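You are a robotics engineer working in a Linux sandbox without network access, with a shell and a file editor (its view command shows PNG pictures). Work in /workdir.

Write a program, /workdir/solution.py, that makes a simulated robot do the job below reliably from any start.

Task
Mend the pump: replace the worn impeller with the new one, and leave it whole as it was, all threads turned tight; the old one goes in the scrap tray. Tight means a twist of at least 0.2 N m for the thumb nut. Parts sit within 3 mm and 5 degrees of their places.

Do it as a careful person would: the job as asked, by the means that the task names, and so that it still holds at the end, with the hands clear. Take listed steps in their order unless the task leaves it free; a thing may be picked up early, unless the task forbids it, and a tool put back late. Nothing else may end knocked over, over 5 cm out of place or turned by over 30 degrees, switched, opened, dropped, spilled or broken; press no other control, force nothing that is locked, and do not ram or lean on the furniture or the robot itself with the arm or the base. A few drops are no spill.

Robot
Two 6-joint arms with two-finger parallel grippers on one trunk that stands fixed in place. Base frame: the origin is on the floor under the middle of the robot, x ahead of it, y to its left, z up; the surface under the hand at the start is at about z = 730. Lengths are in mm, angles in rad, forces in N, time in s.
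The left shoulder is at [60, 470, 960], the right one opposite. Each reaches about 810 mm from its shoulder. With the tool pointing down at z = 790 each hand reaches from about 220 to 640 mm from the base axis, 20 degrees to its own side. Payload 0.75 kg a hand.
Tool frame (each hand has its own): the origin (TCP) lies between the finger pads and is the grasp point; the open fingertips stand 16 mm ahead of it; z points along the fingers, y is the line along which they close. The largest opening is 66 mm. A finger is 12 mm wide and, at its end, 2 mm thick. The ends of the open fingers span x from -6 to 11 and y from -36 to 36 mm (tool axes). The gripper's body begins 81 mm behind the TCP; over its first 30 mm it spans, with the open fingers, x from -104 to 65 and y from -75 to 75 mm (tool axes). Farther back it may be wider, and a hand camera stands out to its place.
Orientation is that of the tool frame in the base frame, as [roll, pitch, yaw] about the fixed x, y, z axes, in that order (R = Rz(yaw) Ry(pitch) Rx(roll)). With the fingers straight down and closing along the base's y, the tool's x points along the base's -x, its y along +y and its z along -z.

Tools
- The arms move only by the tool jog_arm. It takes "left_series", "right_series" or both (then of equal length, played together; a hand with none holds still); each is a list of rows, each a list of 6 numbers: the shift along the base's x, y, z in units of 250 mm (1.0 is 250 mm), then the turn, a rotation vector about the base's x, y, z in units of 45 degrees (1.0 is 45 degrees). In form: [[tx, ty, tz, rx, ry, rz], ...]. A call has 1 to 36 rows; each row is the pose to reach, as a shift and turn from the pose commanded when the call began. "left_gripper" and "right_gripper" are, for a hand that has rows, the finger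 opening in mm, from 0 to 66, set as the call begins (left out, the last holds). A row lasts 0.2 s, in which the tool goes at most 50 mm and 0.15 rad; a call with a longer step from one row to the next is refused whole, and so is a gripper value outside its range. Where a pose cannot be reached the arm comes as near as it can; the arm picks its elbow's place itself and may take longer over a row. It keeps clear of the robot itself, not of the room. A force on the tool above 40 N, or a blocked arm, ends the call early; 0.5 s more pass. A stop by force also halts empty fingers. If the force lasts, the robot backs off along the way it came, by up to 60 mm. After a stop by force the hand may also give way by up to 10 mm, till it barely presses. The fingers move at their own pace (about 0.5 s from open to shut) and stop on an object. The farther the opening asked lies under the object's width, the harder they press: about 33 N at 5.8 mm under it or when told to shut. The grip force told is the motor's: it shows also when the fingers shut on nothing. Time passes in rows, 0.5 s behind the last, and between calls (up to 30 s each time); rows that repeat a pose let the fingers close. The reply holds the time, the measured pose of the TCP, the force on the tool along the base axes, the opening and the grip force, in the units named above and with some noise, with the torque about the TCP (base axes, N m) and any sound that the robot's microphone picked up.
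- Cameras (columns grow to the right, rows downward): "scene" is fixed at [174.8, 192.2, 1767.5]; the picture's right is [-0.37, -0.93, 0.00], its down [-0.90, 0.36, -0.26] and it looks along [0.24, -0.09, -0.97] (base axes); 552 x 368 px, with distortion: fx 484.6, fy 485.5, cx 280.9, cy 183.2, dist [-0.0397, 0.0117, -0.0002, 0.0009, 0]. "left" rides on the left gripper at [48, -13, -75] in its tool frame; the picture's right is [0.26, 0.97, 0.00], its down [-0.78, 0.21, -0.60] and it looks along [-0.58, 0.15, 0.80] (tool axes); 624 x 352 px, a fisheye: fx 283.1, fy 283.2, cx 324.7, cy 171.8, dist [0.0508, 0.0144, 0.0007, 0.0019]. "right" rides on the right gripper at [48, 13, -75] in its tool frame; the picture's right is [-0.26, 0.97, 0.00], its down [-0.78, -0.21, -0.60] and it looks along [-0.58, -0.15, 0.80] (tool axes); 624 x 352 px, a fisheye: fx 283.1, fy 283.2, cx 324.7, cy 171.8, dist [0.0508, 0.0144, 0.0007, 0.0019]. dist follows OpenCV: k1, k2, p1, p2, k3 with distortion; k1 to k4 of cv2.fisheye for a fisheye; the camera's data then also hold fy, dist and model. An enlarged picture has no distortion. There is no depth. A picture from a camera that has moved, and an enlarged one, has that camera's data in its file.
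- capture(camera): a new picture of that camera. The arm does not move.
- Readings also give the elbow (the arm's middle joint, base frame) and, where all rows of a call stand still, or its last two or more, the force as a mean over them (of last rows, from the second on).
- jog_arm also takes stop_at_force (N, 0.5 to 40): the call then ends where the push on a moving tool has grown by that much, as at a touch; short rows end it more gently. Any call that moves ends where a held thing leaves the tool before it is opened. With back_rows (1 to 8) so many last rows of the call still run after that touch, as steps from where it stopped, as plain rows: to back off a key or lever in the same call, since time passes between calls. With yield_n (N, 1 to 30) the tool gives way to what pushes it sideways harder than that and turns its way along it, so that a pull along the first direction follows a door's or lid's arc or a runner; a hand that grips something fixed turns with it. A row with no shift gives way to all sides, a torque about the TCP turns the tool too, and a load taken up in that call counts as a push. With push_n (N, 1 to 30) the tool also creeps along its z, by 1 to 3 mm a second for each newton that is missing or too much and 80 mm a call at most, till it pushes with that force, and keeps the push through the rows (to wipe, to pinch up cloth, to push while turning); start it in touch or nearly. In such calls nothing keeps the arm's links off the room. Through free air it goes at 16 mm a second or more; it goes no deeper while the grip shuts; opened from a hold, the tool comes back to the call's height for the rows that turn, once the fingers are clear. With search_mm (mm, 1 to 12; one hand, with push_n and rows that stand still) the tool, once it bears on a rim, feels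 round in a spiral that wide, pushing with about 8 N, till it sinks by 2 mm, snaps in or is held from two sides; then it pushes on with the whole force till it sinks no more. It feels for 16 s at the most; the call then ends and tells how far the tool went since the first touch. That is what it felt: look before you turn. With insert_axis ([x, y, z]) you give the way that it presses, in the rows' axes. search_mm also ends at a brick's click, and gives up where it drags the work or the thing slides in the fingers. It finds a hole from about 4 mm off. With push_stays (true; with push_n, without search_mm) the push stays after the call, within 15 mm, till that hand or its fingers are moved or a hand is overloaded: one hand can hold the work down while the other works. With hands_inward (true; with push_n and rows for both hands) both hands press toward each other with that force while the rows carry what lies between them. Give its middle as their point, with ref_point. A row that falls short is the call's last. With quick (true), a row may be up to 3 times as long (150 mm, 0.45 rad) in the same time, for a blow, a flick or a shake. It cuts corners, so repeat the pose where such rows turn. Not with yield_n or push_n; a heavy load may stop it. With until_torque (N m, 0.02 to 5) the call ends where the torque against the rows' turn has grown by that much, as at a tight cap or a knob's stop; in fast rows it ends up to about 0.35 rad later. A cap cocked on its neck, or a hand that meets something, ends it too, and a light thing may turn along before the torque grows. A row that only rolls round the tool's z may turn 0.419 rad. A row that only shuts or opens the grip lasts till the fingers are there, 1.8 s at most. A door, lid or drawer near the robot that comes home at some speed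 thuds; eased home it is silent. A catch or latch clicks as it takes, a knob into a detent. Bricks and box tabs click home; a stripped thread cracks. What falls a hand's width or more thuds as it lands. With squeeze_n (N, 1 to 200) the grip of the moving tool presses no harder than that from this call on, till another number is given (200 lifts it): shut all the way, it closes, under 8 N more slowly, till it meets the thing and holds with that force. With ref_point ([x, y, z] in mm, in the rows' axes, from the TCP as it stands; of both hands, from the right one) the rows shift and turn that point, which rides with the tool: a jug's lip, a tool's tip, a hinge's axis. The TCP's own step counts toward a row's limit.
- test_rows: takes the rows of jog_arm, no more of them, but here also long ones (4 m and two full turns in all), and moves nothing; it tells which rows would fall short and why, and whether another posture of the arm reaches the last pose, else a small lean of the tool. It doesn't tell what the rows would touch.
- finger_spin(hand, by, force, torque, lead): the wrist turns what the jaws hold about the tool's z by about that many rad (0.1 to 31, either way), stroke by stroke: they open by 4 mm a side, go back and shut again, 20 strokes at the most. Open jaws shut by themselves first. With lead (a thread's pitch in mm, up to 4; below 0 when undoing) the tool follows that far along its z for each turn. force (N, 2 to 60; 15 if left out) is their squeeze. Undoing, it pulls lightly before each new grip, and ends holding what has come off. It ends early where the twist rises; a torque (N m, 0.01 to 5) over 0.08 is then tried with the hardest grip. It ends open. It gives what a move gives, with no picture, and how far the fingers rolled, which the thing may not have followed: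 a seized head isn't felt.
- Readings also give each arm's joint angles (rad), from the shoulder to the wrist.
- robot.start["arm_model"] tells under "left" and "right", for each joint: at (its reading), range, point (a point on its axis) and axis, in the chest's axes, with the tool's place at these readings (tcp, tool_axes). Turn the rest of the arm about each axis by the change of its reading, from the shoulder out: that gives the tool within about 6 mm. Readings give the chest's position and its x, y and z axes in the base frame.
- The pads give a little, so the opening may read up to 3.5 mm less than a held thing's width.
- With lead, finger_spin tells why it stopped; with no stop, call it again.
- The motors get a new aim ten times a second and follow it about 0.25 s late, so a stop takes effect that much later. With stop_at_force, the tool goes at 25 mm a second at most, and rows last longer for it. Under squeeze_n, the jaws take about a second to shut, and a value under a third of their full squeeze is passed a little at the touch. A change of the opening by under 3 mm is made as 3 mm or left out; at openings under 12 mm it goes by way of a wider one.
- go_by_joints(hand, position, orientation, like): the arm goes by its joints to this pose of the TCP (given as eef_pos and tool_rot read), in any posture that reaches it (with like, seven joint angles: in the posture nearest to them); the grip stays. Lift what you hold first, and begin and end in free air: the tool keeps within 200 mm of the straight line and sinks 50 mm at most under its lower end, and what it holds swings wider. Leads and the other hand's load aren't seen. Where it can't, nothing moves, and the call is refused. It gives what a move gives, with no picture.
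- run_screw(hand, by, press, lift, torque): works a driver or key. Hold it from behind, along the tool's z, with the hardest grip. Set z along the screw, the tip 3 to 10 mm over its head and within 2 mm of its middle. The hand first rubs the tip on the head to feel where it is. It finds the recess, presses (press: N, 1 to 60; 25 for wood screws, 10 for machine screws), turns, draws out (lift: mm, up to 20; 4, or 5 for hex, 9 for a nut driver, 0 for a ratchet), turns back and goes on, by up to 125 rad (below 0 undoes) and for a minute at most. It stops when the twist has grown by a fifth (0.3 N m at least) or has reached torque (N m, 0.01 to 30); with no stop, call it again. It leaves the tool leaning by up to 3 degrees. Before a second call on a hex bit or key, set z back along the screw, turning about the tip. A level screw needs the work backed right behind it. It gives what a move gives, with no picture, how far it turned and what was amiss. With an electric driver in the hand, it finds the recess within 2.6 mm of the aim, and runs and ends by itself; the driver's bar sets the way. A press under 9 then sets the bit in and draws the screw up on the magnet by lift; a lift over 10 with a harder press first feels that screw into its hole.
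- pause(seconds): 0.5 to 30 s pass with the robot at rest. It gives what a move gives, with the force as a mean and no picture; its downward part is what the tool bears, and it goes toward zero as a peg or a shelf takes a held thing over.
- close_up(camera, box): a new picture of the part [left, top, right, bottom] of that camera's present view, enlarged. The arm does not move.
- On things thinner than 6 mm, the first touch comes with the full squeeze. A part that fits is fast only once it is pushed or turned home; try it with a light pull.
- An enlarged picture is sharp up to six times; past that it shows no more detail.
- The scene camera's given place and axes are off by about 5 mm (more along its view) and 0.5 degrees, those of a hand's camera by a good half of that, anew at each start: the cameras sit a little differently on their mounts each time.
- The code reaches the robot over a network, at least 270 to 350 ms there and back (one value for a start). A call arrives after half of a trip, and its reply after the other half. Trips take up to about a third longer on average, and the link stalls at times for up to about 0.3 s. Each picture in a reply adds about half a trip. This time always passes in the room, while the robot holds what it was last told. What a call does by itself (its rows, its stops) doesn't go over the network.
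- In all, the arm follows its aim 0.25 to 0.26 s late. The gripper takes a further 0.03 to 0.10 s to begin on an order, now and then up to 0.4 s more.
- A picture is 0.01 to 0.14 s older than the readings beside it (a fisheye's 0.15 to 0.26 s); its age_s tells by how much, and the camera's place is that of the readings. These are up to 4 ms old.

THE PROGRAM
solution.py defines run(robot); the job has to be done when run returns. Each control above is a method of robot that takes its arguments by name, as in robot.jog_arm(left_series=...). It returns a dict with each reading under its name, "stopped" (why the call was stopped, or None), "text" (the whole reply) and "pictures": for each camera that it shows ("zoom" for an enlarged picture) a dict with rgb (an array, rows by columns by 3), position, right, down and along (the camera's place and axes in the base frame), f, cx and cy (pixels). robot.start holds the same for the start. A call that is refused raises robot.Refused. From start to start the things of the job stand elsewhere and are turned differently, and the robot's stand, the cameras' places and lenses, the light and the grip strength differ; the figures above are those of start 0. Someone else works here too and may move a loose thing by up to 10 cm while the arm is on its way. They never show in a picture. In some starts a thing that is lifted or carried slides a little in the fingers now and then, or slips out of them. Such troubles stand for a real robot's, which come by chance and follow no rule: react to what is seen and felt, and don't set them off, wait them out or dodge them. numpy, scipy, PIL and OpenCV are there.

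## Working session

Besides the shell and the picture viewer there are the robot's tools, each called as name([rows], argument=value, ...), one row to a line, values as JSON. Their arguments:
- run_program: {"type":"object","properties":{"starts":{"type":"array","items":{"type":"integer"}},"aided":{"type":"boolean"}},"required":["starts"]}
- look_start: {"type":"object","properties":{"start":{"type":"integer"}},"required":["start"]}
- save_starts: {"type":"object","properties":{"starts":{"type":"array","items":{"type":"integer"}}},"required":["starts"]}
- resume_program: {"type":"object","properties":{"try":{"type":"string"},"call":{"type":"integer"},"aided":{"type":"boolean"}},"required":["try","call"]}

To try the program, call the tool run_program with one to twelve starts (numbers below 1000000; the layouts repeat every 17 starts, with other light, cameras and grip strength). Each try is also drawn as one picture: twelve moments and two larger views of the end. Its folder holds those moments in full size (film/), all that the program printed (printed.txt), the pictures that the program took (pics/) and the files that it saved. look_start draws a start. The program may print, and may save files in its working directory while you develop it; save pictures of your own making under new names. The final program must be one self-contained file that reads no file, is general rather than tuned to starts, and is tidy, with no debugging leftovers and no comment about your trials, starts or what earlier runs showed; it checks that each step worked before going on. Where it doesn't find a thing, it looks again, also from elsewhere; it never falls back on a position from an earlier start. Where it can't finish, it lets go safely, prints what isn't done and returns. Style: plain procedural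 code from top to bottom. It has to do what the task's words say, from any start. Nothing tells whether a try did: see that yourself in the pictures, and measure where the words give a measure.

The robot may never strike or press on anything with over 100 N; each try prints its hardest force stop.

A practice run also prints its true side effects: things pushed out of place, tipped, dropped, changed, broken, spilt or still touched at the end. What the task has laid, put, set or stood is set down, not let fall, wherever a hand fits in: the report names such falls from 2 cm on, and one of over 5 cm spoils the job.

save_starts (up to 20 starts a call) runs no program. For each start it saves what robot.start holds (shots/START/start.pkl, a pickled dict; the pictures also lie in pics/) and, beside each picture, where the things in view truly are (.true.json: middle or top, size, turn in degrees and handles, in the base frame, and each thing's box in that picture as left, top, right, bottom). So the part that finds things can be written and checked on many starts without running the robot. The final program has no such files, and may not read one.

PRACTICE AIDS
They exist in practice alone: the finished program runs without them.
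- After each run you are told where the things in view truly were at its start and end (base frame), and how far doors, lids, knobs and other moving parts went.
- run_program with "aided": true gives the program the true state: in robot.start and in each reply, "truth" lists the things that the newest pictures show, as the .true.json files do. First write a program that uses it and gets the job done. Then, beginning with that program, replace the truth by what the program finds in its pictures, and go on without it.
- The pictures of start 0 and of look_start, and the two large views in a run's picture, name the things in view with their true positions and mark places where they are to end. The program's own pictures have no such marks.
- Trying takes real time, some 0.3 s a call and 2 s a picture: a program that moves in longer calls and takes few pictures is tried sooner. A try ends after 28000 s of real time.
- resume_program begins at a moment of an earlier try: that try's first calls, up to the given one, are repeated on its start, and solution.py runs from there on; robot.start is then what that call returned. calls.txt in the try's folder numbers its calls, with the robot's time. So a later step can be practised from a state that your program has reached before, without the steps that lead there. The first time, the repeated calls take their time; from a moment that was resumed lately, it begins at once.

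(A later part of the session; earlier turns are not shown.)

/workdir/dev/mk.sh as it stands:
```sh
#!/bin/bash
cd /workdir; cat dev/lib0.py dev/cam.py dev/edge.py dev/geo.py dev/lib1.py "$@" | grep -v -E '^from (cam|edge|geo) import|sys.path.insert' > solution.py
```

```bash
cd /workdir && cat src/p1_geometry.py src/p2_solids.py src/p3_things.py
```

```text
"""Mends the coolant pump: opens it, swaps the impeller, and builds it up again.

Lengths are in mm and angles in rad. A pose is a 4 x 4 matrix. Things are found by fitting
the edges of simple solid models to the pictures; the same fits calibrate each arm.
"""
from types import SimpleNamespace as Record

import cv2
import numpy as np
from scipy.optimize import least_squares
from scipy.spatial import ConvexHull

UP = np.array([0.0, 0.0, 1.0])


# ---------------------------------------------------------------- poses

def rotation(vector):
    return cv2.Rodrigues(np.array(vector, float))[0]


def rotation_vector(matrix):
    skew = np.array([matrix[2, 1] - matrix[1, 2], matrix[0, 2] - matrix[2, 0], matrix[1, 0] - matrix[0, 1]]) / 2
    return skew if np.trace(matrix) > 2.9999 else cv2.Rodrigues(np.array(matrix))[0].ravel()


def make_pose(position=(0, 0, 0), axes=np.eye(3)):
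    pose = np.eye(4)
    pose[:3, :3], pose[:3, 3] = axes, position
    return pose


def upright(position, heading=0.0):
    return make_pose(position, rotation(heading * UP))


def heading_of(pose):
    return np.arctan2(pose[1, 0] - pose[0, 1], pose[0, 0] + pose[1, 1])


def inverse(pose):
    return make_pose(-pose[:3, 3] @ pose[:3, :3], pose[:3, :3].T)


def carried(pose, points):
    return np.asarray(points, float) @ pose[:3, :3].T + pose[:3, 3]


def nudged(pose, change):
    """The pose shifted by change[:3] and turned about its own origin by change[3:]."""
    return make_pose(pose[:3, 3] + change[:3], rotation(change[3:]) @ pose[:3, :3])


def raised(pose, height):
    return make_pose(pose[:3, 3] + height * UP, pose[:3, :3])


def difference(goal, pose):
    """The change that nudges pose into goal."""
    return np.r_[goal[:3, 3] - pose[:3, 3], rotation_vector(goal[:3, :3] @ pose[:3, :3].T)]


def length(vectors):
    return np.linalg.norm(vectors, axis=-1)


def unit(vectors):
    return vectors / (length(vectors)[..., None] + 1e-12)


def wrapped(angle):
    return (angle + np.pi) % (2 * np.pi) - np.pi


def circle(radius, count, first=0.0):
    angles = first + np.arange(count) * 2 * np.pi / count
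    return radius * np.c_[np.cos(angles), np.sin(angles)]


# ---------------------------------------------------------------- solids and rays

def tube(radius, low, high, colour, hole=0.0, at=(0, 0), edges=True):
    return Record(planes=None, radius=radius, low=low, high=high, hole=hole, at=np.array(at, float),
                  colour=colour, edges=edges)


def hull(points, colour=None):
    """A convex solid. One without a colour only hides what lies behind it."""
    planes = np.unique(ConvexHull(points).equations.round(5), axis=0)
    return Record(planes=planes, colour=colour, edges=False)


def box(x, y, z, colour=None, edges=True):
    solid = hull([(a, b, c) for a in x for b in y for c in z], colour)
    solid.corners = np.array([(x[0], y[0]), (x[1], y[0]), (x[1], y[1]), (x[0], y[1])], float)
    solid.low, solid.high, solid.edges = z[0], z[1], edges and colour is not None
    return solid


def first_hit(solid, eye, rays):
    """How far each ray goes till it meets the solid, and whether it meets a level face."""
    with np.errstate(all="ignore"):
        if solid.planes is not None:
            slope = rays @ solid.planes[:, :3].T
            reach = -(solid.planes[:, :3] @ eye + solid.planes[:, 3]) / slope
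            entries = np.where(slope < 0, reach, -np.inf)
            enter, leave = entries.max(1), np.where(slope >= 0, reach, np.inf).min(1)
            level = np.abs(solid.planes[entries.argmax(1), 2]) > 0.9
        else:
            offset = eye[:2] - solid.at
            square, along = (rays[:, :2] ** 2).sum(1), rays[:, :2] @ offset
            outer, inner = (np.sqrt(along ** 2 - square * (offset @ offset - radius ** 2))
                            for radius in (solid.radius, solid.hole))
            faces = np.array([solid.low - eye[2], solid.high - eye[2]])[:, None] / rays[:, 2]
            enter = np.maximum(faces.min(0), (-along - outer) / square)
            leave = np.minimum(faces.max(0), (-along + outer) / square)
            enter = np.where(np.abs(enter * square + along) < inner, (-along + inner) / square, enter)
            level = enter == faces.min(0)
        return np.where((enter < leave) & (enter > 0), enter, np.inf), level


def cast(things, eye, rays):
    """The distance and the expected colour along each ray; NaN where the colour is unknown."""
    nearest, colours = np.full(len(rays), np.inf), np.full((len(rays), 3), np.nan)
    for thing in things:
        local_eye, local_rays = carried(inverse(thing.pose), eye), rays @ thing.pose[:3, :3]
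        for solid in thing.solids:
            distance, level = first_hit(solid, local_eye, local_rays)
            closer = distance < nearest
            nearest[closer] = distance[closer]
            colours[closer] = np.outer(np.where(level[closer], 1.0, 0.6), solid.colour or [np.nan] * 3)
    return nearest, colours


def line_points(start, end, count):
    """Rows of a point on the line and the line's direction."""
    start, end = np.array(start, float), np.array(end, float)
    points = start + np.outer((np.arange(count) + 0.5) / count, end - start)
    return np.c_[points, np.tile(unit(end - start), (count, 1))]


def outline(solids, eye):
    """Rows of point and direction on all edges of the solids, and on their flanks as seen from the eye."""
    rows = []
    for solid in (solid for solid in solids if solid.edges):
        if solid.planes is not None:
            for start, end in zip(solid.corners, np.roll(solid.corners, -1, 0)):
                count = int(np.clip(length(end - start) / 3, 2, 30))
                rows += [line_points([*start, z], [*end, z], count) for z in (solid.low, solid.high)]
            continue
        rims = [(solid.radius, solid.high), (solid.hole, solid.high)]
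        if solid.high - solid.low > 0.5:
            rims += [(solid.radius, solid.low), (solid.hole, solid.low)]
        for radius, z in rims:
            if radius:
                ring = circle(1, 4 if radius < 2.5 else 20 if radius < 7 else 40 if radius < 22 else 72)
                level = np.ones(len(ring))
                rows.append(np.c_[solid.at + radius * ring, z * level, -ring[:, 1], ring[:, 0], 0 * level])
        view = eye[:2] - solid.at
        if length(view) > 1.05 * solid.radius and solid.high - solid.low > 5:
            for side in (1, -1):
                angle = np.arctan2(view[1], view[0]) + side * np.arccos(solid.radius / length(view))
                flank = solid.at + circle(solid.radius, 1, angle)[0]
                rows.append(line_points([*flank, solid.low], [*flank, solid.high], 6))
    return np.vstack(rows)


# ---------------------------------------------------------------- the things of the job

WOOD, GREEN, BRASS, GREY = (205, 175, 125), (45, 85, 68), (205, 155, 45), (180, 178, 180)
DARK, STEEL, MESH, RED = (55, 53, 55), (215, 215, 215), (150, 148, 142), (165, 40, 38)
BOARD_TOP = 742.0
STUD_SPACING = 66.0


def make_thing(name, solids, radius, face, seat=None):
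    """A thing's origin is the middle of its foot; face is the height of what shows most from above."""
    return Record(name=name, solids=solids, radius=radius, face=face, pose=None,
                  seat=None if seat is None else make_pose(seat), seated=seat is not None)


def make_pump():
    solids = [box((-59.6, 59.6), (-79.5, 79.5), (0, 9), GREEN), tube(50, 9, 76, GREEN, edges=False),
              tube(55.6, 75, 99, GREEN, 48), box((-68, -30), (-27, 27), (18, 62)), box((30, 82), (-44, -16), (74, 102))]
    for side in (1, -1):
        solids += [box((-12, 12), (side * 50, side * 78), (84, 99), GREEN, False),
                   tube(3, 99, 120, STEEL, at=(0, side * STUD_SPACING))]
        for end in (1, -1):
            solids += [tube(4.7, 9, 12.5, STEEL, at=(end * 48, side * 68)),
                       box((end * 43, end * 68), (side * 80.5, side * 88), (0, 12)),
                       box((end * 60.5, end * 68), (side * 62, side * 88), (0, 12))]
    return make_thing("pump", solids, 75, 110)


def make_cover():
    solids = [tube(55.7, 1, 6.5, GREY), box((-12, 12), (50, 78), (1, 6)), box((-12, 12), (-78, -50), (1, 6))]
    return make_thing("cover", solids, 62, 6, (0, 0, 98))


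def make_strainer():
    solids = [tube(26.9, 4, 33.3, DARK), tube(25.6, 4, 34.6, DARK, edges=False),
              box((-10.7, 10.7), (-72, 72), (0.5, 4.8), DARK)]
    for spot in [(0, 0), *circle(7, 6, np.radians(30)), *circle(13.5, 12), *circle(20, 18, np.radians(10))]:
        solids.append(tube(2.04, 34.6, 34.7, MESH, at=spot))
    return make_thing("strainer", solids, 58, 20, (0, 0, 104))


def make_nut(side):
    solids = [tube(13, 7, 16, BRASS, 3.05), tube(7, 0, 7, BRASS, edges=False)]
    return make_thing("thumb nut", solids, 15, 16, (0, side * STUD_SPACING, 108))


def make_fingers(width):
    solids = []
    for side in (1, -1):
        corners = [(-4, -1, 18), (11, -1, 18), (-4, 4, 18), (11, 4, 18), (-32, 4, -70), (28, 4, -70),
                   (-32, 36, -50), (28, 36, -50), (-32, 50, -80), (40, 50, -80), (40, 50, -45)]
        solids.append(hull([(x, side * (width / 2 + y), z) for x, y, z in corners]))
    return make_thing("fingers", solids, 0, 0)


def finger_edges(view, fingers, others):
    """The outline of the wide open fingers, which stand dark against what is behind them."""
    lines = [((9.1, 35.86, 14), (17.1, 53.06, -26), 14), ((-1.8, 33.15, 14), (-17.25, 37.45, -29), 14),
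             ((7.15, 33, 16), (0.45, 33, 16), 8)]
    rows = np.vstack([line_points(np.multiply(start, side), np.multiply(end, side), count)
                      for side in ((1, 1, 1), (1, -1, 1)) for start, end, count in lines])
    inside = np.c_[np.full(len(rows), 3), 37 * np.sign(rows[:, 1]), np.zeros(len(rows))]
    pixels, ahead, inside = (project(view, carried(fingers.pose, points))
                             for points in (rows[:, :3], rows[:, :3] + 0.1 * rows[:, 3:], inside))
    normals = unit(ahead - pixels) @ [[0, -1], [1, 0]]
    normals *= np.sign(((pixels - inside) * normals).sum(1))[:, None]
    return Record(points=rows[:, :3], normals=normals, steps=np.tile([1.0, 0, 0], (len(rows), 1)))


def shifted_solid(solid, offset):
    moved = Record(**vars(solid))
    moved.low, moved.high = solid.low + offset[2], solid.high + offset[2]
    if solid.planes is None:
        moved.at = solid.at + offset[:2]
    else:
        moved.corners = solid.corners + offset[:2]
        moved.planes = np.c_[solid.planes[:, :3], solid.planes[:, 3] - solid.planes[:, :3] @ offset]
    return moved


def make_bench():
    """All things of the job, as they are before it."""
    ground = make_thing("board", [box((-2000, 2000), (-2000, 2000), (-12, 0), WOOD, False)], 0, 0)
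    ground.pose = upright(BOARD_TOP * UP)
    bench = Record(ground=ground, pump=make_pump(), cover=make_cover(), strainer=make_strainer(),
                   nuts=[make_nut(1), make_nut(-1)])
    bench.parts = [bench.cover, bench.strainer, *bench.nuts]
    return bench


def assembly(bench):
    """The pump with the parts that now sit on it, as one thing."""
    solids = bench.pump.solids + [shifted_solid(solid, part.seat[:3, 3])
                                  for part in bench.parts if part.seated for solid in part.solids]
    return Record(**{**vars(bench.pump), "solids": solids})


def put_pump(bench, pose):
    bench.pump.pose = pose
    for part in bench.parts:
        if part.seated:
            part.pose = pose @ part.seat
```

```bash
cd /workdir && cat src/p4_vision.py src/p5_arms.py
```

```text
# ---------------------------------------------------------------- pictures

TONE_MIX = np.array([[0.33, 0.33, 0.33], [0.9, 0, -0.9], [-0.75, 1.5, -0.75]])


def tone(colours):
    """Brightness and two hues, on a scale on which differences hardly depend on the light."""
    return np.log(colours + 20.0) @ TONE_MIX.T


def given_pose(picture):
    left, _, right = np.linalg.svd(np.array([picture["right"], picture["down"], picture["along"]]).T)
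    return make_pose(picture["position"], left @ right)


def make_view(picture, pose, hiding=()):
    """A picture with its lens, the camera's pose and the things known to stand in the way."""
    grain = 1 if picture.get("model") else 2
    image = cv2.GaussianBlur(picture["rgb"].astype(np.float32), (0, 0), 0.7 * grain)
    return Record(image=image, grain=grain, pose=pose, hiding=list(hiding), model=picture.get("model"),
                  focal=np.array([picture["f"], picture.get("fy", picture["f"])]),
                  middle=np.array([picture["cx"], picture["cy"]]), lens=np.array(picture.get("dist", [0.0] * 5)))


def project(view, points):
    local = carried(inverse(view.pose), points)
    if view.model == "fisheye":
        angle = np.arctan2(length(local[..., :2]), local[..., 2])
        flat = unit(local[..., :2]) * (angle * np.polyval([*view.lens[::-1], 1], angle ** 2))[..., None]
    else:
        flat = local[..., :2] / np.maximum(local[..., 2:], 1.0)
        square = np.minimum((flat ** 2).sum(-1, keepdims=True), 1.0)
        flat = flat * (1 + square * (view.lens[0] + square * view.lens[1]))
    return flat * view.focal + view.middle


def in_picture(view, pixels, margin=4):
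    return ((pixels > margin) & (pixels < np.array(view.image.shape[1::-1]) - 1 - margin)).all(-1)


def sample(image, pixels):
    return cv2.remap(image, pixels.astype(np.float32), None, cv2.INTER_LINEAR, borderMode=cv2.BORDER_REPLICATE)


def visible_edges(view, thing, others):
    """The thing's edge points that should show, each with its normal in the picture and its step in tone."""
    eye = view.pose[:3, 3]
    rows = outline(thing.solids, carried(inverse(thing.pose), eye))
    points, directions = carried(thing.pose, rows[:, :3]), rows[:, 3:] @ thing.pose[:3, :3].T
    pixels = project(view, points)
    normals = unit(project(view, points + 0.1 * directions) - pixels) @ [[0, -1], [1, 0]]
    aside = unit(np.cross(points - eye, directions))
    aside *= np.sign(((project(view, points + 0.1 * aside) - pixels) * normals).sum(1))[:, None]
    aside *= (1.5 * view.grain / view.focal[0] * length(points - eye))[:, None]
    rays = unit(np.vstack([points, points - aside, points + aside]) - eye)
    distance, colours = cast([thing, *others, *view.hiding], eye, rays)
    _, before, after = np.split(tone(colours), 3)
    keep = (in_picture(view, pixels) & (distance[:len(points)] > length(points - eye) - 3)
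            & (length(after - before) > 0.3) & (length(np.cross(unit(points - eye), directions)) > 0.2))
    return Record(points=rows[keep, :3], normals=normals[keep], steps=(after - before)[keep])


def likeness(seen, expected):
    """From 0 to 1: how well steps in tone agree with the expected ones."""
    along = np.clip((seen * unit(expected)).sum(-1), 0, None)
    return np.tanh(along ** 2 / (length(seen) + 1e-6) / (0.5 * length(expected)))


def match_edges(view, pixels, edges, reach):
    """For each edge point the likeliest edge in the picture along its normal, and the trust in it."""
    offsets = np.arange(-reach - 2, reach + 2.01, 0.5)
    profile = sample(view.image, pixels[:, None] + view.grain * offsets[:, None] * edges.normals[:, None])
    tones = tone(profile)
    slope = length(profile[:, 4:-2] - profile[:, 2:-4])
    before, here, after = slope[:, :-2], slope[:, 1:-1], slope[:, 2:]
    offsets = offsets[4:-4]
    score = (likeness(tones[:, 7:-1] - tones[:, 1:-7], edges.steps[:, None])
             * ((here >= before) & (here > after)) * np.exp(-0.5 * (offsets / reach) ** 2))
    fine = offsets + 0.25 * np.clip((before - after) / np.minimum(before - 2 * here + after, -1e-6), -1, 1)
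    best = np.arange(len(pixels)), score.argmax(1)
    return pixels + view.grain * fine[best][:, None] * edges.normals, np.where(score[best] > 0.15, score[best], 0)


def best_shift(view, pixels, edges, reach):
    """The shift of the whole outline in the picture at which it fits best."""
    span = view.grain * np.arange(-reach, reach + 0.01, 1.5)
    shifts = np.stack(np.meshgrid(span, span), -1).reshape(-1, 2)
    few = slice(None, None, len(pixels) // 300 + 1)
    before, after = (tone(sample(view.image, (pixels + side * view.grain * edges.normals)[few, None] + shifts))
                     for side in (-2, 2))
    return shifts[likeness(after - before, edges.steps[few, None]).mean(0).argmax()]


def fit(view, thing, others, spread, reach=12, find_edges=visible_edges):
    """Fits the thing's pose to the view; spread says how far each of its six numbers may be off.

    Gives the pose, its covariance, and the count and share of the expected edge points that were found.
    """
    change, prior = np.zeros(6), np.diag(np.array(spread, float) ** -2)
    trial = Record(solids=thing.solids, pose=thing.pose)
    for stage, window in enumerate((6, 4, 2.5, 2) if reach else (3, 2)):
        edges = find_edges(view, trial, others)
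        if len(edges.points) < 12:
            return Record(pose=thing.pose, share=0.0, count=0)
        pixels = project(view, carried(trial.pose, edges.points))
        if reach and stage == 0:
            pixels += best_shift(view, pixels, edges, reach)
        targets, trust = match_edges(view, pixels, edges, window)

        def misses(guess):
            shown = project(view, carried(nudged(thing.pose, guess), edges.points))
            return ((shown - targets) * edges.normals).sum(1) / view.grain

        for step in range(8):
            miss = misses(change)
            slopes = np.array([(misses(change + probe) - miss) / probe.max()
                               for probe in np.diag([0.01] * 3 + [1e-4] * 3)])
            scale = max(0.5, 2 * (window + reach * (stage == 0)) * 0.55 ** step)
            weighted = slopes * trust / (1 + (miss / scale) ** 2) ** 2
            information = weighted @ slopes.T + prior
            change = change - np.linalg.solve(information, weighted @ miss + prior @ change)
        trial.pose = nudged(thing.pose, change)
    found = (trust > 0) & (np.abs(misses(change)) < 1)
    return Record(pose=trial.pose, covariance=np.linalg.inv(information), share=found.mean(), count=found.sum())


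def look_alikes(view, thing, ground, radius, headings):
    """Poses within radius of the thing's own where the view has its colours, the likeliest first."""
    eye, centre = view.pose[:3, 3], thing.pose[:3, 3]
    cell, half = thing.radius / 14, 19
    tile = min(radius, 0.2 * length(eye - centre))
    span = half + int(tile / cell) + 1
    steps = np.arange(-span, span + 1) * cell
    grid = np.stack([*np.meshgrid(steps, steps), np.full((len(steps),) * 2, thing.face)], -1)
    inner = slice(span - half, span + half + 1)
    image = cv2.GaussianBlur(view.image, (0, 0), 0.4 * cell * view.focal[0] / length(eye - centre))
    count = int(np.ceil((radius - tile) / (2 * tile)))
    found = []
    for index in np.ndindex(2 * count + 1, 2 * count + 1):
        middle = centre + 2 * tile * np.array([index[0] - count, index[1] - count, 0])
        pixels, rays = project(view, middle + grid), unit(middle + grid - eye)
        shown = in_picture(view, pixels, 0)
        shown &= np.isinf(cast(view.hiding, eye, rays.reshape(-1, 3))[0]).reshape(shown.shape)
        if shown.sum() < 600:
            continue
        real = tone(sample(image, pixels)).astype(np.float32)
        real[~shown] = np.median(real[shown], 0)
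        for heading in headings:
            trial = Record(solids=thing.solids, pose=upright(middle, heading))
            model = tone(cast([trial, ground], eye, rays[inner, inner].reshape(-1, 3))[1])
            model = np.nan_to_num(model - np.nanmean(model, 0)).astype(np.float32)
            model = cv2.GaussianBlur(model.reshape(2 * half + 1, -1, 3), (0, 0), 0.7)
            contrast = cv2.matchTemplate(real, model, cv2.TM_CCOEFF) / ((model ** 2).sum() + 1e-6)
            score = cv2.matchTemplate(real, model, cv2.TM_CCOEFF_NORMED) * np.clip(2 * contrast, 0, 1)
            row, column = np.unravel_index(score.argmax(), score.shape)
            found.append((score.max(), upright(middle + [steps[column + half], steps[row + half], 0], heading)))
    return [pose for score, pose in sorted(found, key=lambda item: -item[0]) if score > 0.3]


# ---------------------------------------------------------------- arms

JOINTS = [0, 1, 3, 4, 5, 6]
ROLL_LIMIT = 2.9
WRIST_TO_TCP = 200.0
FULL_REACH = 600.0


def read_pose(reply, side):
    roll, pitch, yaw = reply[side + "_tool_rot"]
    return make_pose(reply[side + "_eef_pos"], rotation([0, 0, yaw]) @ rotation([0, pitch, 0]) @ rotation([roll, 0, 0]))


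def make_arm(robot, side):
    """An arm's model and state. offsets, shift and mount are what calibration finds."""
    model, sign = robot.start["arm_model"][side], 1 if side == "left" else -1
    chest = np.array(robot.start["chest position"])
    left, _, right = np.linalg.svd(np.array(model["tool_axes"]).T)
    tool, camera = read_pose(robot.start, side), given_pose(robot.start["pictures"][side])
    mount = make_pose([48.2, -12.7 * sign, -74.6], tool[:3, :3].T @ camera[:3, :3])
    arm = Record(robot=robot, side=side, sign=sign, zero=np.array(model["at"])[JOINTS],
                 points=np.array(model["point"])[JOINTS] + chest, axes=unit(np.array(model["axis"])[JOINTS]),
                 home=make_pose(model["tcp"] + chest, left @ right), given_mount=mount, mount=mount,
                 camera_shift=camera[:3, 3] - (tool @ mount)[:3, 3], offsets=np.zeros(6), shift=np.zeros(3),
                 trim=np.zeros(6), held=None, grasp=None)
    take_readings(arm, robot.start)
    arm.aim = arm.joints
    return arm


def forward(arm, joints):
    """The tool's pose at these joint angles, and its change with each of them."""
    pose, axes, points = np.eye(4), [], []
    for axis, point, angle in zip(arm.axes, arm.points, joints - arm.zero):
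        axes.append(pose[:3, :3] @ axis)
        points.append(carried(pose, point))
        turn = rotation(axis * angle)
        pose = pose @ make_pose(point - turn @ point, turn)
    pose = pose @ arm.home
    return pose, np.c_[np.cross(axes, pose[:3, 3] - points), axes].T


def backward(arm, pose, joints):
    """The joint angles near the given ones that bring the tool nearest to the pose."""
    weights = np.array([1, 1, 1, 200, 200, 200])
    for _ in range(40):
        reached, slopes = forward(arm, joints)
        slopes = slopes * weights[:, None]
        step = np.linalg.solve(slopes.T @ slopes + np.eye(6), slopes.T @ (difference(pose, reached) * weights))
        joints = joints + step * min(1.0, 0.3 / (np.abs(step).max() + 1e-12))
        if np.abs(step).max() < 1e-5:
            break
    return joints


def tool_pose(arm, joints=None):
    """Where the tool truly is at these joint readings, or at the present ones."""
    return make_pose(arm.shift) @ forward(arm, (arm.joints if joints is None else joints) + arm.offsets)[0]


def bearing(arm, position):
    away = position - arm.points[1] - arm.shift
    return np.arctan2(away[1], away[0])


def joints_for(arm, pose, near=None):
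    """The joint readings at which the tool truly has the pose."""
    if near is None:
        outward = bearing(arm, pose[:3, 3])
        roll = wrapped(np.arctan2(-pose[1, 0], -pose[0, 0]) - outward)
        near = np.array([-arm.sign * outward, 0.4, 1.2, 0, 1.5, arm.sign * roll])
    return backward(arm, make_pose(-arm.shift) @ pose, near + arm.offsets) - arm.offsets


def hand_pose(arm, position, heading, lean=0.0):
    """The tool pointing down, with the camera looking along heading, leant outward as far as reach needs."""
    outward = bearing(arm, position)
    pivot = np.array([np.sin(outward), -np.cos(outward), 0])
    while lean < 0.6 and length(position - arm.shift - arm.points[1]
                                + WRIST_TO_TCP * rotation(lean * pivot) @ UP) > FULL_REACH:
        lean += 0.005
    return make_pose(position, rotation(lean * pivot) @ rotation(heading * UP) @ np.diag([-1.0, 1, -1]))


def take_readings(arm, reply):
    side = arm.side
    arm.joints = backward(arm, read_pose(reply, side), np.array(reply[side + "_joint angles"])[JOINTS])
    arm.force, arm.torque = np.array(reply[side + "_ft_force"]), np.array(reply[side + "_torque"])
    arm.width, arm.squeeze = reply[side + "_grip_width"], reply[side + "_grip_force"]
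    if arm.held:
        arm.held.pose = tool_pose(arm) @ arm.grasp


def lead(arm, joints, way=0.0):
    """How far the aim has to lie from the joints to bear their sag and to move them the given way."""
    reach = length((forward(arm, joints)[0][:3, 3] - arm.points[1])[:2])
    sag = np.array([0, -0.051 * reach, -6.5, 0, 0, 0])
    friction = np.array([2.3, 8 + 0.027 * reach, 5.5, 2.3, 4.5, 2.5])
    return arm.trim + (sag + way * friction) / 1000


def anchor(arm):
    """Sets the robot's aim to a known pose, at which the arm stays where it is."""
    arm.aim = arm.joints + lead(arm, arm.joints)
    pose = forward(arm, arm.aim)[0]
    angles = [np.arctan2(pose[2, 1], pose[2, 2]), -np.arcsin(pose[2, 0]), np.arctan2(pose[1, 0], pose[0, 0])]
    take_readings(arm, arm.robot.go_by_joints(hand=arm.side, position=pose[:3, 3].tolist(),
                                              orientation=[float(angle) for angle in angles]))


def send(arm, changes, aim, opening=None):
    """One call whose rows are these changes of pose, and which ends at the aim. Tells whether it ran to its end."""
    orders = {arm.side + "_series": (np.array(changes) / ([250] * 3 + [np.pi / 4] * 3)).tolist()}
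    if opening is not None:
        orders[arm.side + "_gripper"] = float(np.clip(opening, 0, 66))
    reply = arm.robot.jog_arm(**orders)
    take_readings(arm, reply)
    arm.aim = arm.joints if reply["stopped"] else aim
    return not reply["stopped"]


def play(arm, aims, opening=None):
    start, changes, turn = forward(arm, arm.aim)[0], [], np.zeros(3)
    for aim in aims:
        change = difference(forward(arm, aim)[0], start)
        turn = min((change[3:], change[3:] - 2 * np.pi * unit(change[3:])), key=lambda way: length(way - turn))
        changes.append(np.r_[change[:3], turn])
    return send(arm, changes, aims[-1], opening)


def follow(arm, path, opening=None):
    """Moves through joint readings, leading each joint by its sag and friction. Tells which way each last went."""
    aims, passed, way = [], arm.joints, np.zeros(6)
    for joints in path:
        moving = np.abs(joints - passed) > 0.0004
        way, passed = np.where(moving, np.sign(joints - passed), way), np.where(moving, joints, passed)
        aims.append(joints + lead(arm, joints, way))
    aims += [aims[-1], passed + lead(arm, passed)]
    rows = [arm.aim]
    for aim in aims:
        step = difference(forward(arm, aim)[0], forward(arm, rows[-1])[0])
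        rows += list(np.linspace(rows[-1], aim, 2 + int(max(length(step[:3]) / 48, length(step[3:]) / 0.145)))[1:])
    for first in range(1, len(rows), 30):
        if not play(arm, rows[first:first + 30], opening):
            raise RuntimeError("the %s arm was stopped on its way" % arm.side)
    return way


def straight_path(arm, goal, step):
    """Joint readings that take the tool along a straight line to the goal, easing off at the end."""
    start, end = tool_pose(arm)[:3, 3], joints_for(arm, goal)
    turned = np.abs(end - arm.joints)
    rows = max(length(goal[:3, 3] - start) / step, (turned[0] + turned[3] + turned[5]) / 0.13, turned.max() / 0.1)
    rows = int(np.ceil(rows + 1e-6))
    shares = np.arange(1, rows + 1) / rows
    if rows > 1 and step > 10:
        shares = np.r_[0.4 / rows, shares[:-1], 1 - 0.3 / rows, 1]
    path = []
    for share in shares:
        joints = arm.joints + share * (end - arm.joints)
        pose = make_pose(start + share * (goal[:3, 3] - start), tool_pose(arm, joints)[:3, :3])
        path.append(joints_for(arm, pose, joints))
    return path


def move(arm, goal, step=35.0, opening=None, free=True):
    """Moves the tool straight to the goal by step mm a row. In free air what it misses by trims the aim."""
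    path = straight_path(arm, goal, step)
    way = follow(arm, path, opening)
    if free:
        arm.trim += 0.2 * np.abs(way) * np.clip(path[-1] - arm.joints, -0.01, 0.01)


def settle(arm, goal, tolerance=0.6):
    """Brings the tool exactly to a goal close by, sparing the shoulder, whose friction is the largest."""
    weights, costs = np.array([1, 1, 0.6, 60, 60, 60]), np.diag([5.0, 200, 20, 5, 5, 5])
    for _ in range(4):
        miss = difference(goal, tool_pose(arm))
        if length(miss[:2]) < tolerance and abs(miss[2]) < 2 * tolerance and length(miss[3:]) < 0.012:
            return
        slopes = forward(arm, arm.joints + arm.offsets)[1] * weights[:, None]
        step = np.linalg.solve(slopes.T @ slopes + costs ** 2, slopes.T @ (miss * weights))
        if abs(step[1]) < 0.0015:
            slopes[:, 1] = 0
            step = np.linalg.solve(slopes.T @ slopes + costs ** 2, slopes.T @ (miss * weights))
        target = arm.joints + step
        way = follow(arm, [target])
        arm.trim += 0.2 * np.abs(way) * np.clip(target - arm.joints, -0.004, 0.004)


def set_fingers(arm, opening, rows=3):
    return send(arm, np.zeros((rows, 6)), arm.aim, opening)


def roll(arm, end, opening, pause):
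    """Sets the fingers, waits pause rows for them, and turns the last joint alone to the angle end."""
    angle = end - arm.aim[5]
    axis = -arm.sign * forward(arm, arm.aim)[0][:3, 2]
    shares = np.r_[np.zeros(pause), np.linspace(0, 1, int(abs(angle) / 0.41) + 2)[1:]]
    return send(arm, np.outer(shares, np.r_[0, 0, 0, angle * axis]), np.r_[arm.aim[:5], end], opening)
```

```bash
cd /workdir && cat src/p6_looking.py dev2/wrap.py dev2/x4.py dev2/mk.sh dev2/mont.py
```

```text
# ---------------------------------------------------------------- looking and calibrating

FREE = (40, 40, 40, 0.2, 0.2, 0.2)
STANDING = (20, 20, 1.5, 0.002, 0.002, 0.1)


def hand_view(arm, picture):
    """The view of a picture of the arm's camera; its given place also tells the joints' newest readings."""
    tool = make_pose(-arm.camera_shift) @ given_pose(picture) @ inverse(arm.given_mount)
    arm.joints = backward(arm, tool, arm.joints)
    fingers = make_fingers(arm.width)
    fingers.pose = tool_pose(arm)
    return make_view(picture, fingers.pose @ arm.mount, [fingers])


def look(arm):
    return hand_view(arm, arm.robot.capture(camera=arm.side)["pictures"][arm.side])


def scene_view(picture):
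    return make_view(picture, given_pose(picture))


def best_fit(view, thing, others, poses, spread, enough=0.8):
    """The best of the fits that begin at these poses."""
    best = Record(share=0.0, count=0)
    for pose in poses:
        result = fit(view, Record(solids=thing.solids, pose=pose), others, spread)
        if result.share > best.share:
            best = result
        if best.share > enough:
            break
    return best


def find_pump(robot, bench, view):
    """Looks for the pump all over the table, first coarsely and then in an enlarged picture."""
    whole = assembly(bench)
    whole.pose = upright([430, 0, BOARD_TOP])
    for pose in look_alikes(view, whole, bench.ground, 400, np.arange(8) * np.pi / 8)[:3]:
        middle = project(view, pose[:3, 3] + 70 * UP)
        corner = np.clip(middle - 75, 0, np.array(view.image.shape[1::-1]) - 150).astype(int).tolist()
        close = scene_view(robot.close_up(camera="scene", box=corner + [edge + 150 for edge in corner])["pictures"]["zoom"])
        poses = [nudged(pose, [0, 0, 0, 0, 0, turn]) for turn in (0, 0.13, -0.13)]
        result = best_fit(close, whole, [bench.ground], poses, (20, 20, 10, 0.01, 0.01, 0.2))
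        if result.share > 0.5:
            heading = wrapped(2 * heading_of(result.pose)) / 2
            put_pump(bench, upright([*result.pose[:2, 3], BOARD_TOP], heading))
            return True
    return False


def solve_calibration(arm, bench, sightings, mount, mount_spread):
    """Finds the joints' offsets, the arm's shift and the camera's mount that explain the sightings of the pump."""
    spread = np.r_[np.full(6, 0.05), np.full(3, 15.0), mount_spread]

    def misses(guess):
        arm.offsets, arm.shift, arm.mount = guess[:6], guess[6:9], nudged(mount, guess[9:])
        rows = [guess / spread]
        for joints, seen, covariance in sightings:
            noise = np.linalg.cholesky(covariance + np.diag([0.2] * 3 + [0.0015] * 3) ** 2)
            miss = difference(tool_pose(arm, joints) @ arm.mount @ seen, bench.pump.pose)
            rows.append(np.linalg.solve(noise, miss))
        return np.concatenate(rows)

    misses(least_squares(misses, np.zeros(15), x_scale=spread, loss="soft_l1", f_scale=2.0).x)


def sight_pump(view, bench):
    """Fits the pump to a view whose direction may still be off by several degrees."""
    whole, eye = assembly(bench), view.pose[:3, 3]
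    result = fit(view, whole, [bench.ground], FREE)
    if result.share > 0.75:
        return result
    poses = []
    for pose in look_alikes(view, whole, bench.ground, 60, heading_of(whole.pose) + np.array([0, 0.08, -0.08]))[:4]:
        expected, seen = (unit(place[:3, 3] + whole.face * UP - eye) for place in (whole.pose, pose))
        swing = make_pose(eye, rotation(np.cross(expected, seen))) @ make_pose(-eye)
        poses += [swing @ make_pose(whole.pose[:3, 3], pose[:3, :3]), pose]
    return best_fit(view, whole, [bench.ground], poses, FREE, 0.75)


def calibrate(arm, bench, stations, needed):
    """Looks at the pump from several poses, and at the fingers, to learn where the hand truly is."""
    sightings, brightest = [], 0
    for pose in stations:
        move(arm, pose, opening=66)
        view = look(arm)
        brightest = np.maximum(brightest, view.image)
        result = sight_pump(view, bench)
        if result.share > 0.55 and result.count > 100:
            sightings.append((arm.joints, inverse(view.pose) @ result.pose, result.covariance))
            solve_calibration(arm, bench, sightings, arm.given_mount, [2.5] * 3 + [0.005] * 3)
        if len(sightings) == needed:
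            break
    view.image, view.pose = brightest, arm.given_mount
    fingers = max((fit(view, Record(solids=None, pose=make_pose(depth * UP)), [], [4] * 3 + [0.005] * 3, 20, finger_edges)
                   for depth in (0, -3, 3, -6, 6)), key=lambda result: result.share)
    if len(sightings) < 2 or fingers.share < 0.75:
        raise RuntimeError("the %s hand's camera could not be calibrated" % arm.side)
    solve_calibration(arm, bench, sightings, inverse(fingers.pose) @ arm.given_mount, [0.25] * 3 + [0.003] * 3)


def stations_round(arm, bench, layout):
    """Hand poses from rows of distance from the pump toward the shoulder, height, turn and lean."""
    centre = bench.pump.pose[:3, 3]
    outward = bearing(arm, centre)
    return [hand_pose(arm, centre + [*circle(-back, 1, outward)[0], height], outward + turn, lean)
            for back, height, turn, lean in layout]




# ================================================================ DEV ONLY
import pickle, time, traceback, os
np.set_printoptions(precision=2, suppress=True, linewidth=170)
LOG = []
DEV = Record(n=0, t=0, truth={}, fits=0, draw=True, last=None)


class Proxy:
    def __init__(s, robot):
        s.r = robot; s.start = robot.start; s.Refused = robot.Refused
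        s.note('start', {}, robot.start)
    def note(s, name, kw, r):
        DEV.t = r.get('t', DEV.t); DEV.last = r
        d = {k: v for k, v in r.items() if k not in ('pictures',)}
        d['pictures'] = {c: {k: v for k, v in p.items() if k != 'rgb'} for c, p in r.get('pictures', {}).items()}
        LOG.append(dict(n=DEV.n, name=name, kw=kw, r=d))
        if r.get('stopped'): say('STOP', r['stopped'])
        if r.get('sound'): say('SOUND', r['sound'])
    def __getattr__(s, name):
        f = getattr(s.r, name)
        def g(**kw):
            r = f(**kw); DEV.n += 1; s.note(name, kw, r); return r
        return g


def say(*a):
    with open('dev.txt', 'a') as f: print('[%d %.0fs]' % (DEV.n, DEV.t), *a, file=f)


def truth(name, r=None):
    return [x for x in (r or DEV.last).get('truth', []) if x['name'] == name and 'centre' in x]


def p6(T):
    return '(%.1f %.1f %.1f | h %.1f tilt %.1f %.1f)' % (*T[:3, 3], np.degrees(heading_of(T) if T[2, 2] > 0 else np.arctan2(-T[1, 0], -T[0, 0])), *np.degrees(T[:2, 2]))


def overlay(view, thing, others, find_edges=visible_edges, k=2):
    im = cv2.resize(np.clip(view.image, 0, 255).astype(np.uint8), None, fx=k, fy=k, interpolation=cv2.INTER_CUBIC)
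    e = find_edges(view, thing, others)
    if len(e.points):
        uv = project(view, carried(thing.pose, e.points)); tg, w = match_edges(view, uv, e, 2)
        for u, t, n, ww in zip(uv, tg, e.normals, w):
            good = ww > 0 and abs((t - u) @ n) < view.grain
            cv2.circle(im, tuple(np.round(((u + .5) * k - .5) * 16).astype(int).tolist()), 14, (0, 255, 0) if good else (255, 0, 0), -1, cv2.LINE_AA, 4)
    return im[:, :, ::-1]


_fit = fit
def fit(view, thing, others, spread, reach=12, find_edges=visible_edges):
    r = _fit(view, thing, others, spread, reach, find_edges); DEV.fits += 1
    say('  fit', DEV.fits, getattr(thing, 'name', ''), 'share %.2f n %d' % (r.share, r.count), p6(r.pose), 'moved', difference(r.pose, thing.pose) * [1, 1, 1, 57.3, 57.3, 57.3])
    if DEV.draw:
        os.makedirs('fits', exist_ok=True)
        cv2.imwrite('fits/%03d.jpg' % DEV.fits, overlay(view, Record(solids=thing.solids, pose=r.pose), others, find_edges, 2 if view.grain == 1 else 1), [cv2.IMWRITE_JPEG_QUALITY, 90])
    return r


_move, _settle = move, settle
def move(arm, goal, *a, **k):
    r = _move(arm, goal, *a, **k)
    say('move', arm.side, p6(goal), 'miss', difference(goal, tool_pose(arm)) * [1, 1, 1, 57.3, 57.3, 57.3], 'F', arm.force, 'w', arm.width, arm.squeeze, 'trim', arm.trim * 1e3)
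    return r
def settle(arm, goal, *a, **k):
    n = DEV.n; r = _settle(arm, goal, *a, **k)
    say('settle', DEV.n - n, 'miss', difference(goal, tool_pose(arm)) * [1, 1, 1, 57.3, 57.3, 57.3])
    return r


def checkpoint(tag, **state):
    arms = [v for v in state.values() if hasattr(v, 'robot')]
    keep = [a.robot for a in arms]
    for a in arms: a.robot = None
    pickle.dump((DEV.n, state), open('state_%s.pkl' % tag, 'wb'))
    for a, r in zip(arms, keep): a.robot = r
    say('CHECKPOINT', tag, 'call', DEV.n)


def restore(path, robot):
    DEV.n, state = pickle.load(open(path, 'rb'))
    for v in state.values():
        if hasattr(v, 'robot'): v.robot = robot
    return Record(**state)


def dev_main(main):
    def run(robot):
        try: main(Proxy(robot))
        except Exception:
            say(traceback.format_exc()); print(traceback.format_exc()[-600:])
        finally: pickle.dump(LOG, open('log.pkl', 'wb'))
    return run

def zoom_at(arm, view, point, size=110):
    m = project(view, point); c = np.clip(m - size / 2, 0, np.array(view.image.shape[1::-1]) - size).astype(int).tolist()
    return arm.robot.close_up(camera=arm.side, box=c + [e + size for e in c])

def pinch_pose(arm, point, heading):
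    pose = hand_pose(arm, point + 11 * UP, heading)
    return make_pose(point - 11 * pose[:3, 2], pose[:3, :3])

def st(left, t, ref=np.zeros(3)): say(t, 'pos', tool_pose(left)[:3, 3] - ref, 'j6 %.2f' % left.joints[5], 'F', left.force, 'T', left.torque, 'w', left.width, left.squeeze)
def tr(*names): say('   TRUTH', [(t['name'], t['centre'], t['size'], t['yaw'], t['tilt']) for t in DEV.last.get('truth', []) if 'centre' in t and (t['name'] in names or not names)])
def track(left, bench):
    v = look(left); r = fit(v, assembly(bench), [bench.ground], STANDING)
    if r.share > .5: put_pump(bench, upright(r.pose[:3, 3], heading_of(r.pose)))
    return v
def park(left, bench, part, xy, opening, zoom=130):
    T = tool_pose(left); left.held, left.grasp = part, inverse(T) @ part.pose; part.seated = False
    move(left, raised(T, 12), step=4, free=False); st(left, 'lift'); move(left, raised(T, 55), step=20)
    v = look(left); tr(part.name); zoom_at(left, v, part.pose[:3, 3] + [0, 0, 8], zoom)
    dest = bench.pump.pose @ upright([*xy, 0], 0); dest[:3, :3] = rotation(UP * (heading_of(part.pose) - np.arctan2(-T[1, 0], -T[0, 0]))) 
    g = dest @ inverse(left.grasp)
    move(left, raised(g, T[2, 3] + 50 - g[2, 3])); move(left, raised(g, 10)); move(left, raised(g, -1), step=4, free=False); st(left, 'down', g[:3, 3])
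    left.held = None; set_fingers(left, opening); part.pose = dest
    move(left, raised(g, 50), step=20); v = look(left); tr(part.name); zoom_at(left, v, part.pose[:3, 3] + [0, 0, 8], zoom)
    move(left, raised(g, 170))

def main(robot):
    bench = make_bench(); left, right = make_arm(robot, 'left'), make_arm(robot, 'right')
    ok = find_pump(robot, bench, scene_view(robot.start['pictures']['scene']))
    anchor(left); anchor(right)
    calibrate(left, bench, stations_round(left, bench, [(90, 250, 0, 0.1), (40, 200, 1.3, 0), (40, 200, -1.3, 0), (140, 190, 0, 0.4), (50, 190, 0.5, 0), (60, 220, -0.5, 0)]), 4)
    say('calib', np.degrees(left.offsets), left.shift, difference(left.mount, left.given_mount) * [1, 1, 1, 57.3, 57.3, 57.3])
    checkpoint('cal', bench=bench, left=left, right=right)
    for nut, xy in zip(bench.nuts[::-1], [(-70, 180), (0, 180)]):
        p = nut.pose[:3, 3] + [0, 0, 60]; b = bearing(left, p)
        move(left, pinch_pose(left, p, b), opening=32)
        v = track(left, bench)
        g = pinch_pose(left, nut.pose[:3, 3] + [0, 0, 11.5], b); move(left, raised(g, 14), step=20); move(left, g, step=8); settle(left, g)
        mid = left.aim[5]
        for k in range(8):
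            roll(left, -2.85, 32, 2); st(left, 'back', nut.pose[:3, 3])
            ok = roll(left, 2.85, 0 if k == 0 else 22, 3); st(left, 'undo%d' % k, nut.pose[:3, 3])
            if not ok: return
            if k % 2: look(left); tr('thumb nut')
        nut.pose = raised(nut.pose, 6)
        roll(left, mid, 32, 2); g = raised(g, 6); settle(left, g); set_fingers(left, 0); st(left, 'grip', nut.pose[:3, 3])
        park(left, bench, nut, xy, 36)
        checkpoint('nut%d' % xy[0], bench=bench, left=left, right=right)
    s = bench.strainer; move(left, pinch_pose(left, s.pose[:3, 3] + [0, 0, 70], 0), opening=66); v = track(left, bench)
    g = pinch_pose(left, s.pose[:3, 3] + [0, 0, 20], 0); move(left, g, step=12); settle(left, g); set_fingers(left, 0); st(left, 'grip')
    park(left, bench, s, (-70, 290), 66, 300)
    checkpoint('strainer', bench=bench, left=left, right=right)
    for pose in stations_round(left, bench, [(40, 200, 0, 0), (130, 170, 0, 0.5)]):
        move(left, pose); v = look(left); tr(); zoom_at(left, v, bench.pump.pose[:3, 3] + [0, 0, 105], 280)
run = dev_main(main)
#!/bin/bash
cd /workdir; cat src/p*.py dev2/wrap.py "$@" > solution.py; python3 -c "import ast;ast.parse(open('/workdir/solution.py').read())"
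import sys,cv2,numpy as np
# usage: mont.py cols scale [x0,y0,x1,y1] files...
cols=int(sys.argv[1]); sc=float(sys.argv[2]); a=sys.argv[3:]; crop=None
if ',' in a[0] and not a[0].endswith(('png','jpg')): crop=[int(v) for v in a[0].split(',')]; a=a[1:]
ims=[]
for f in a:
    im=cv2.imread(f)
    if crop: im=im[crop[1]:crop[3],crop[0]:crop[2]]
    im=cv2.resize(im,None,fx=sc,fy=sc,interpolation=cv2.INTER_AREA if sc<1 else cv2.INTER_CUBIC)
    cv2.putText(im,f.replace('runs/','').replace('pics/','').replace('fits/','f')[:-4],(3,14),cv2.FONT_HERSHEY_SIMPLEX,.45,(0,255,255),1); ims.append(im)
H=max(i.shape[0] for i in ims); W=max(i.shape[1] for i in ims)
out=np.zeros((H*((len(ims)+cols-1)//cols),W*cols,3),np.uint8)
for k,i in enumerate(ims): out[k//cols*H:k//cols*H+i.shape[0],k%cols*W:k%cols*W+i.shape[1]]=i
cv2.imwrite('/workdir/v.png',out)
```

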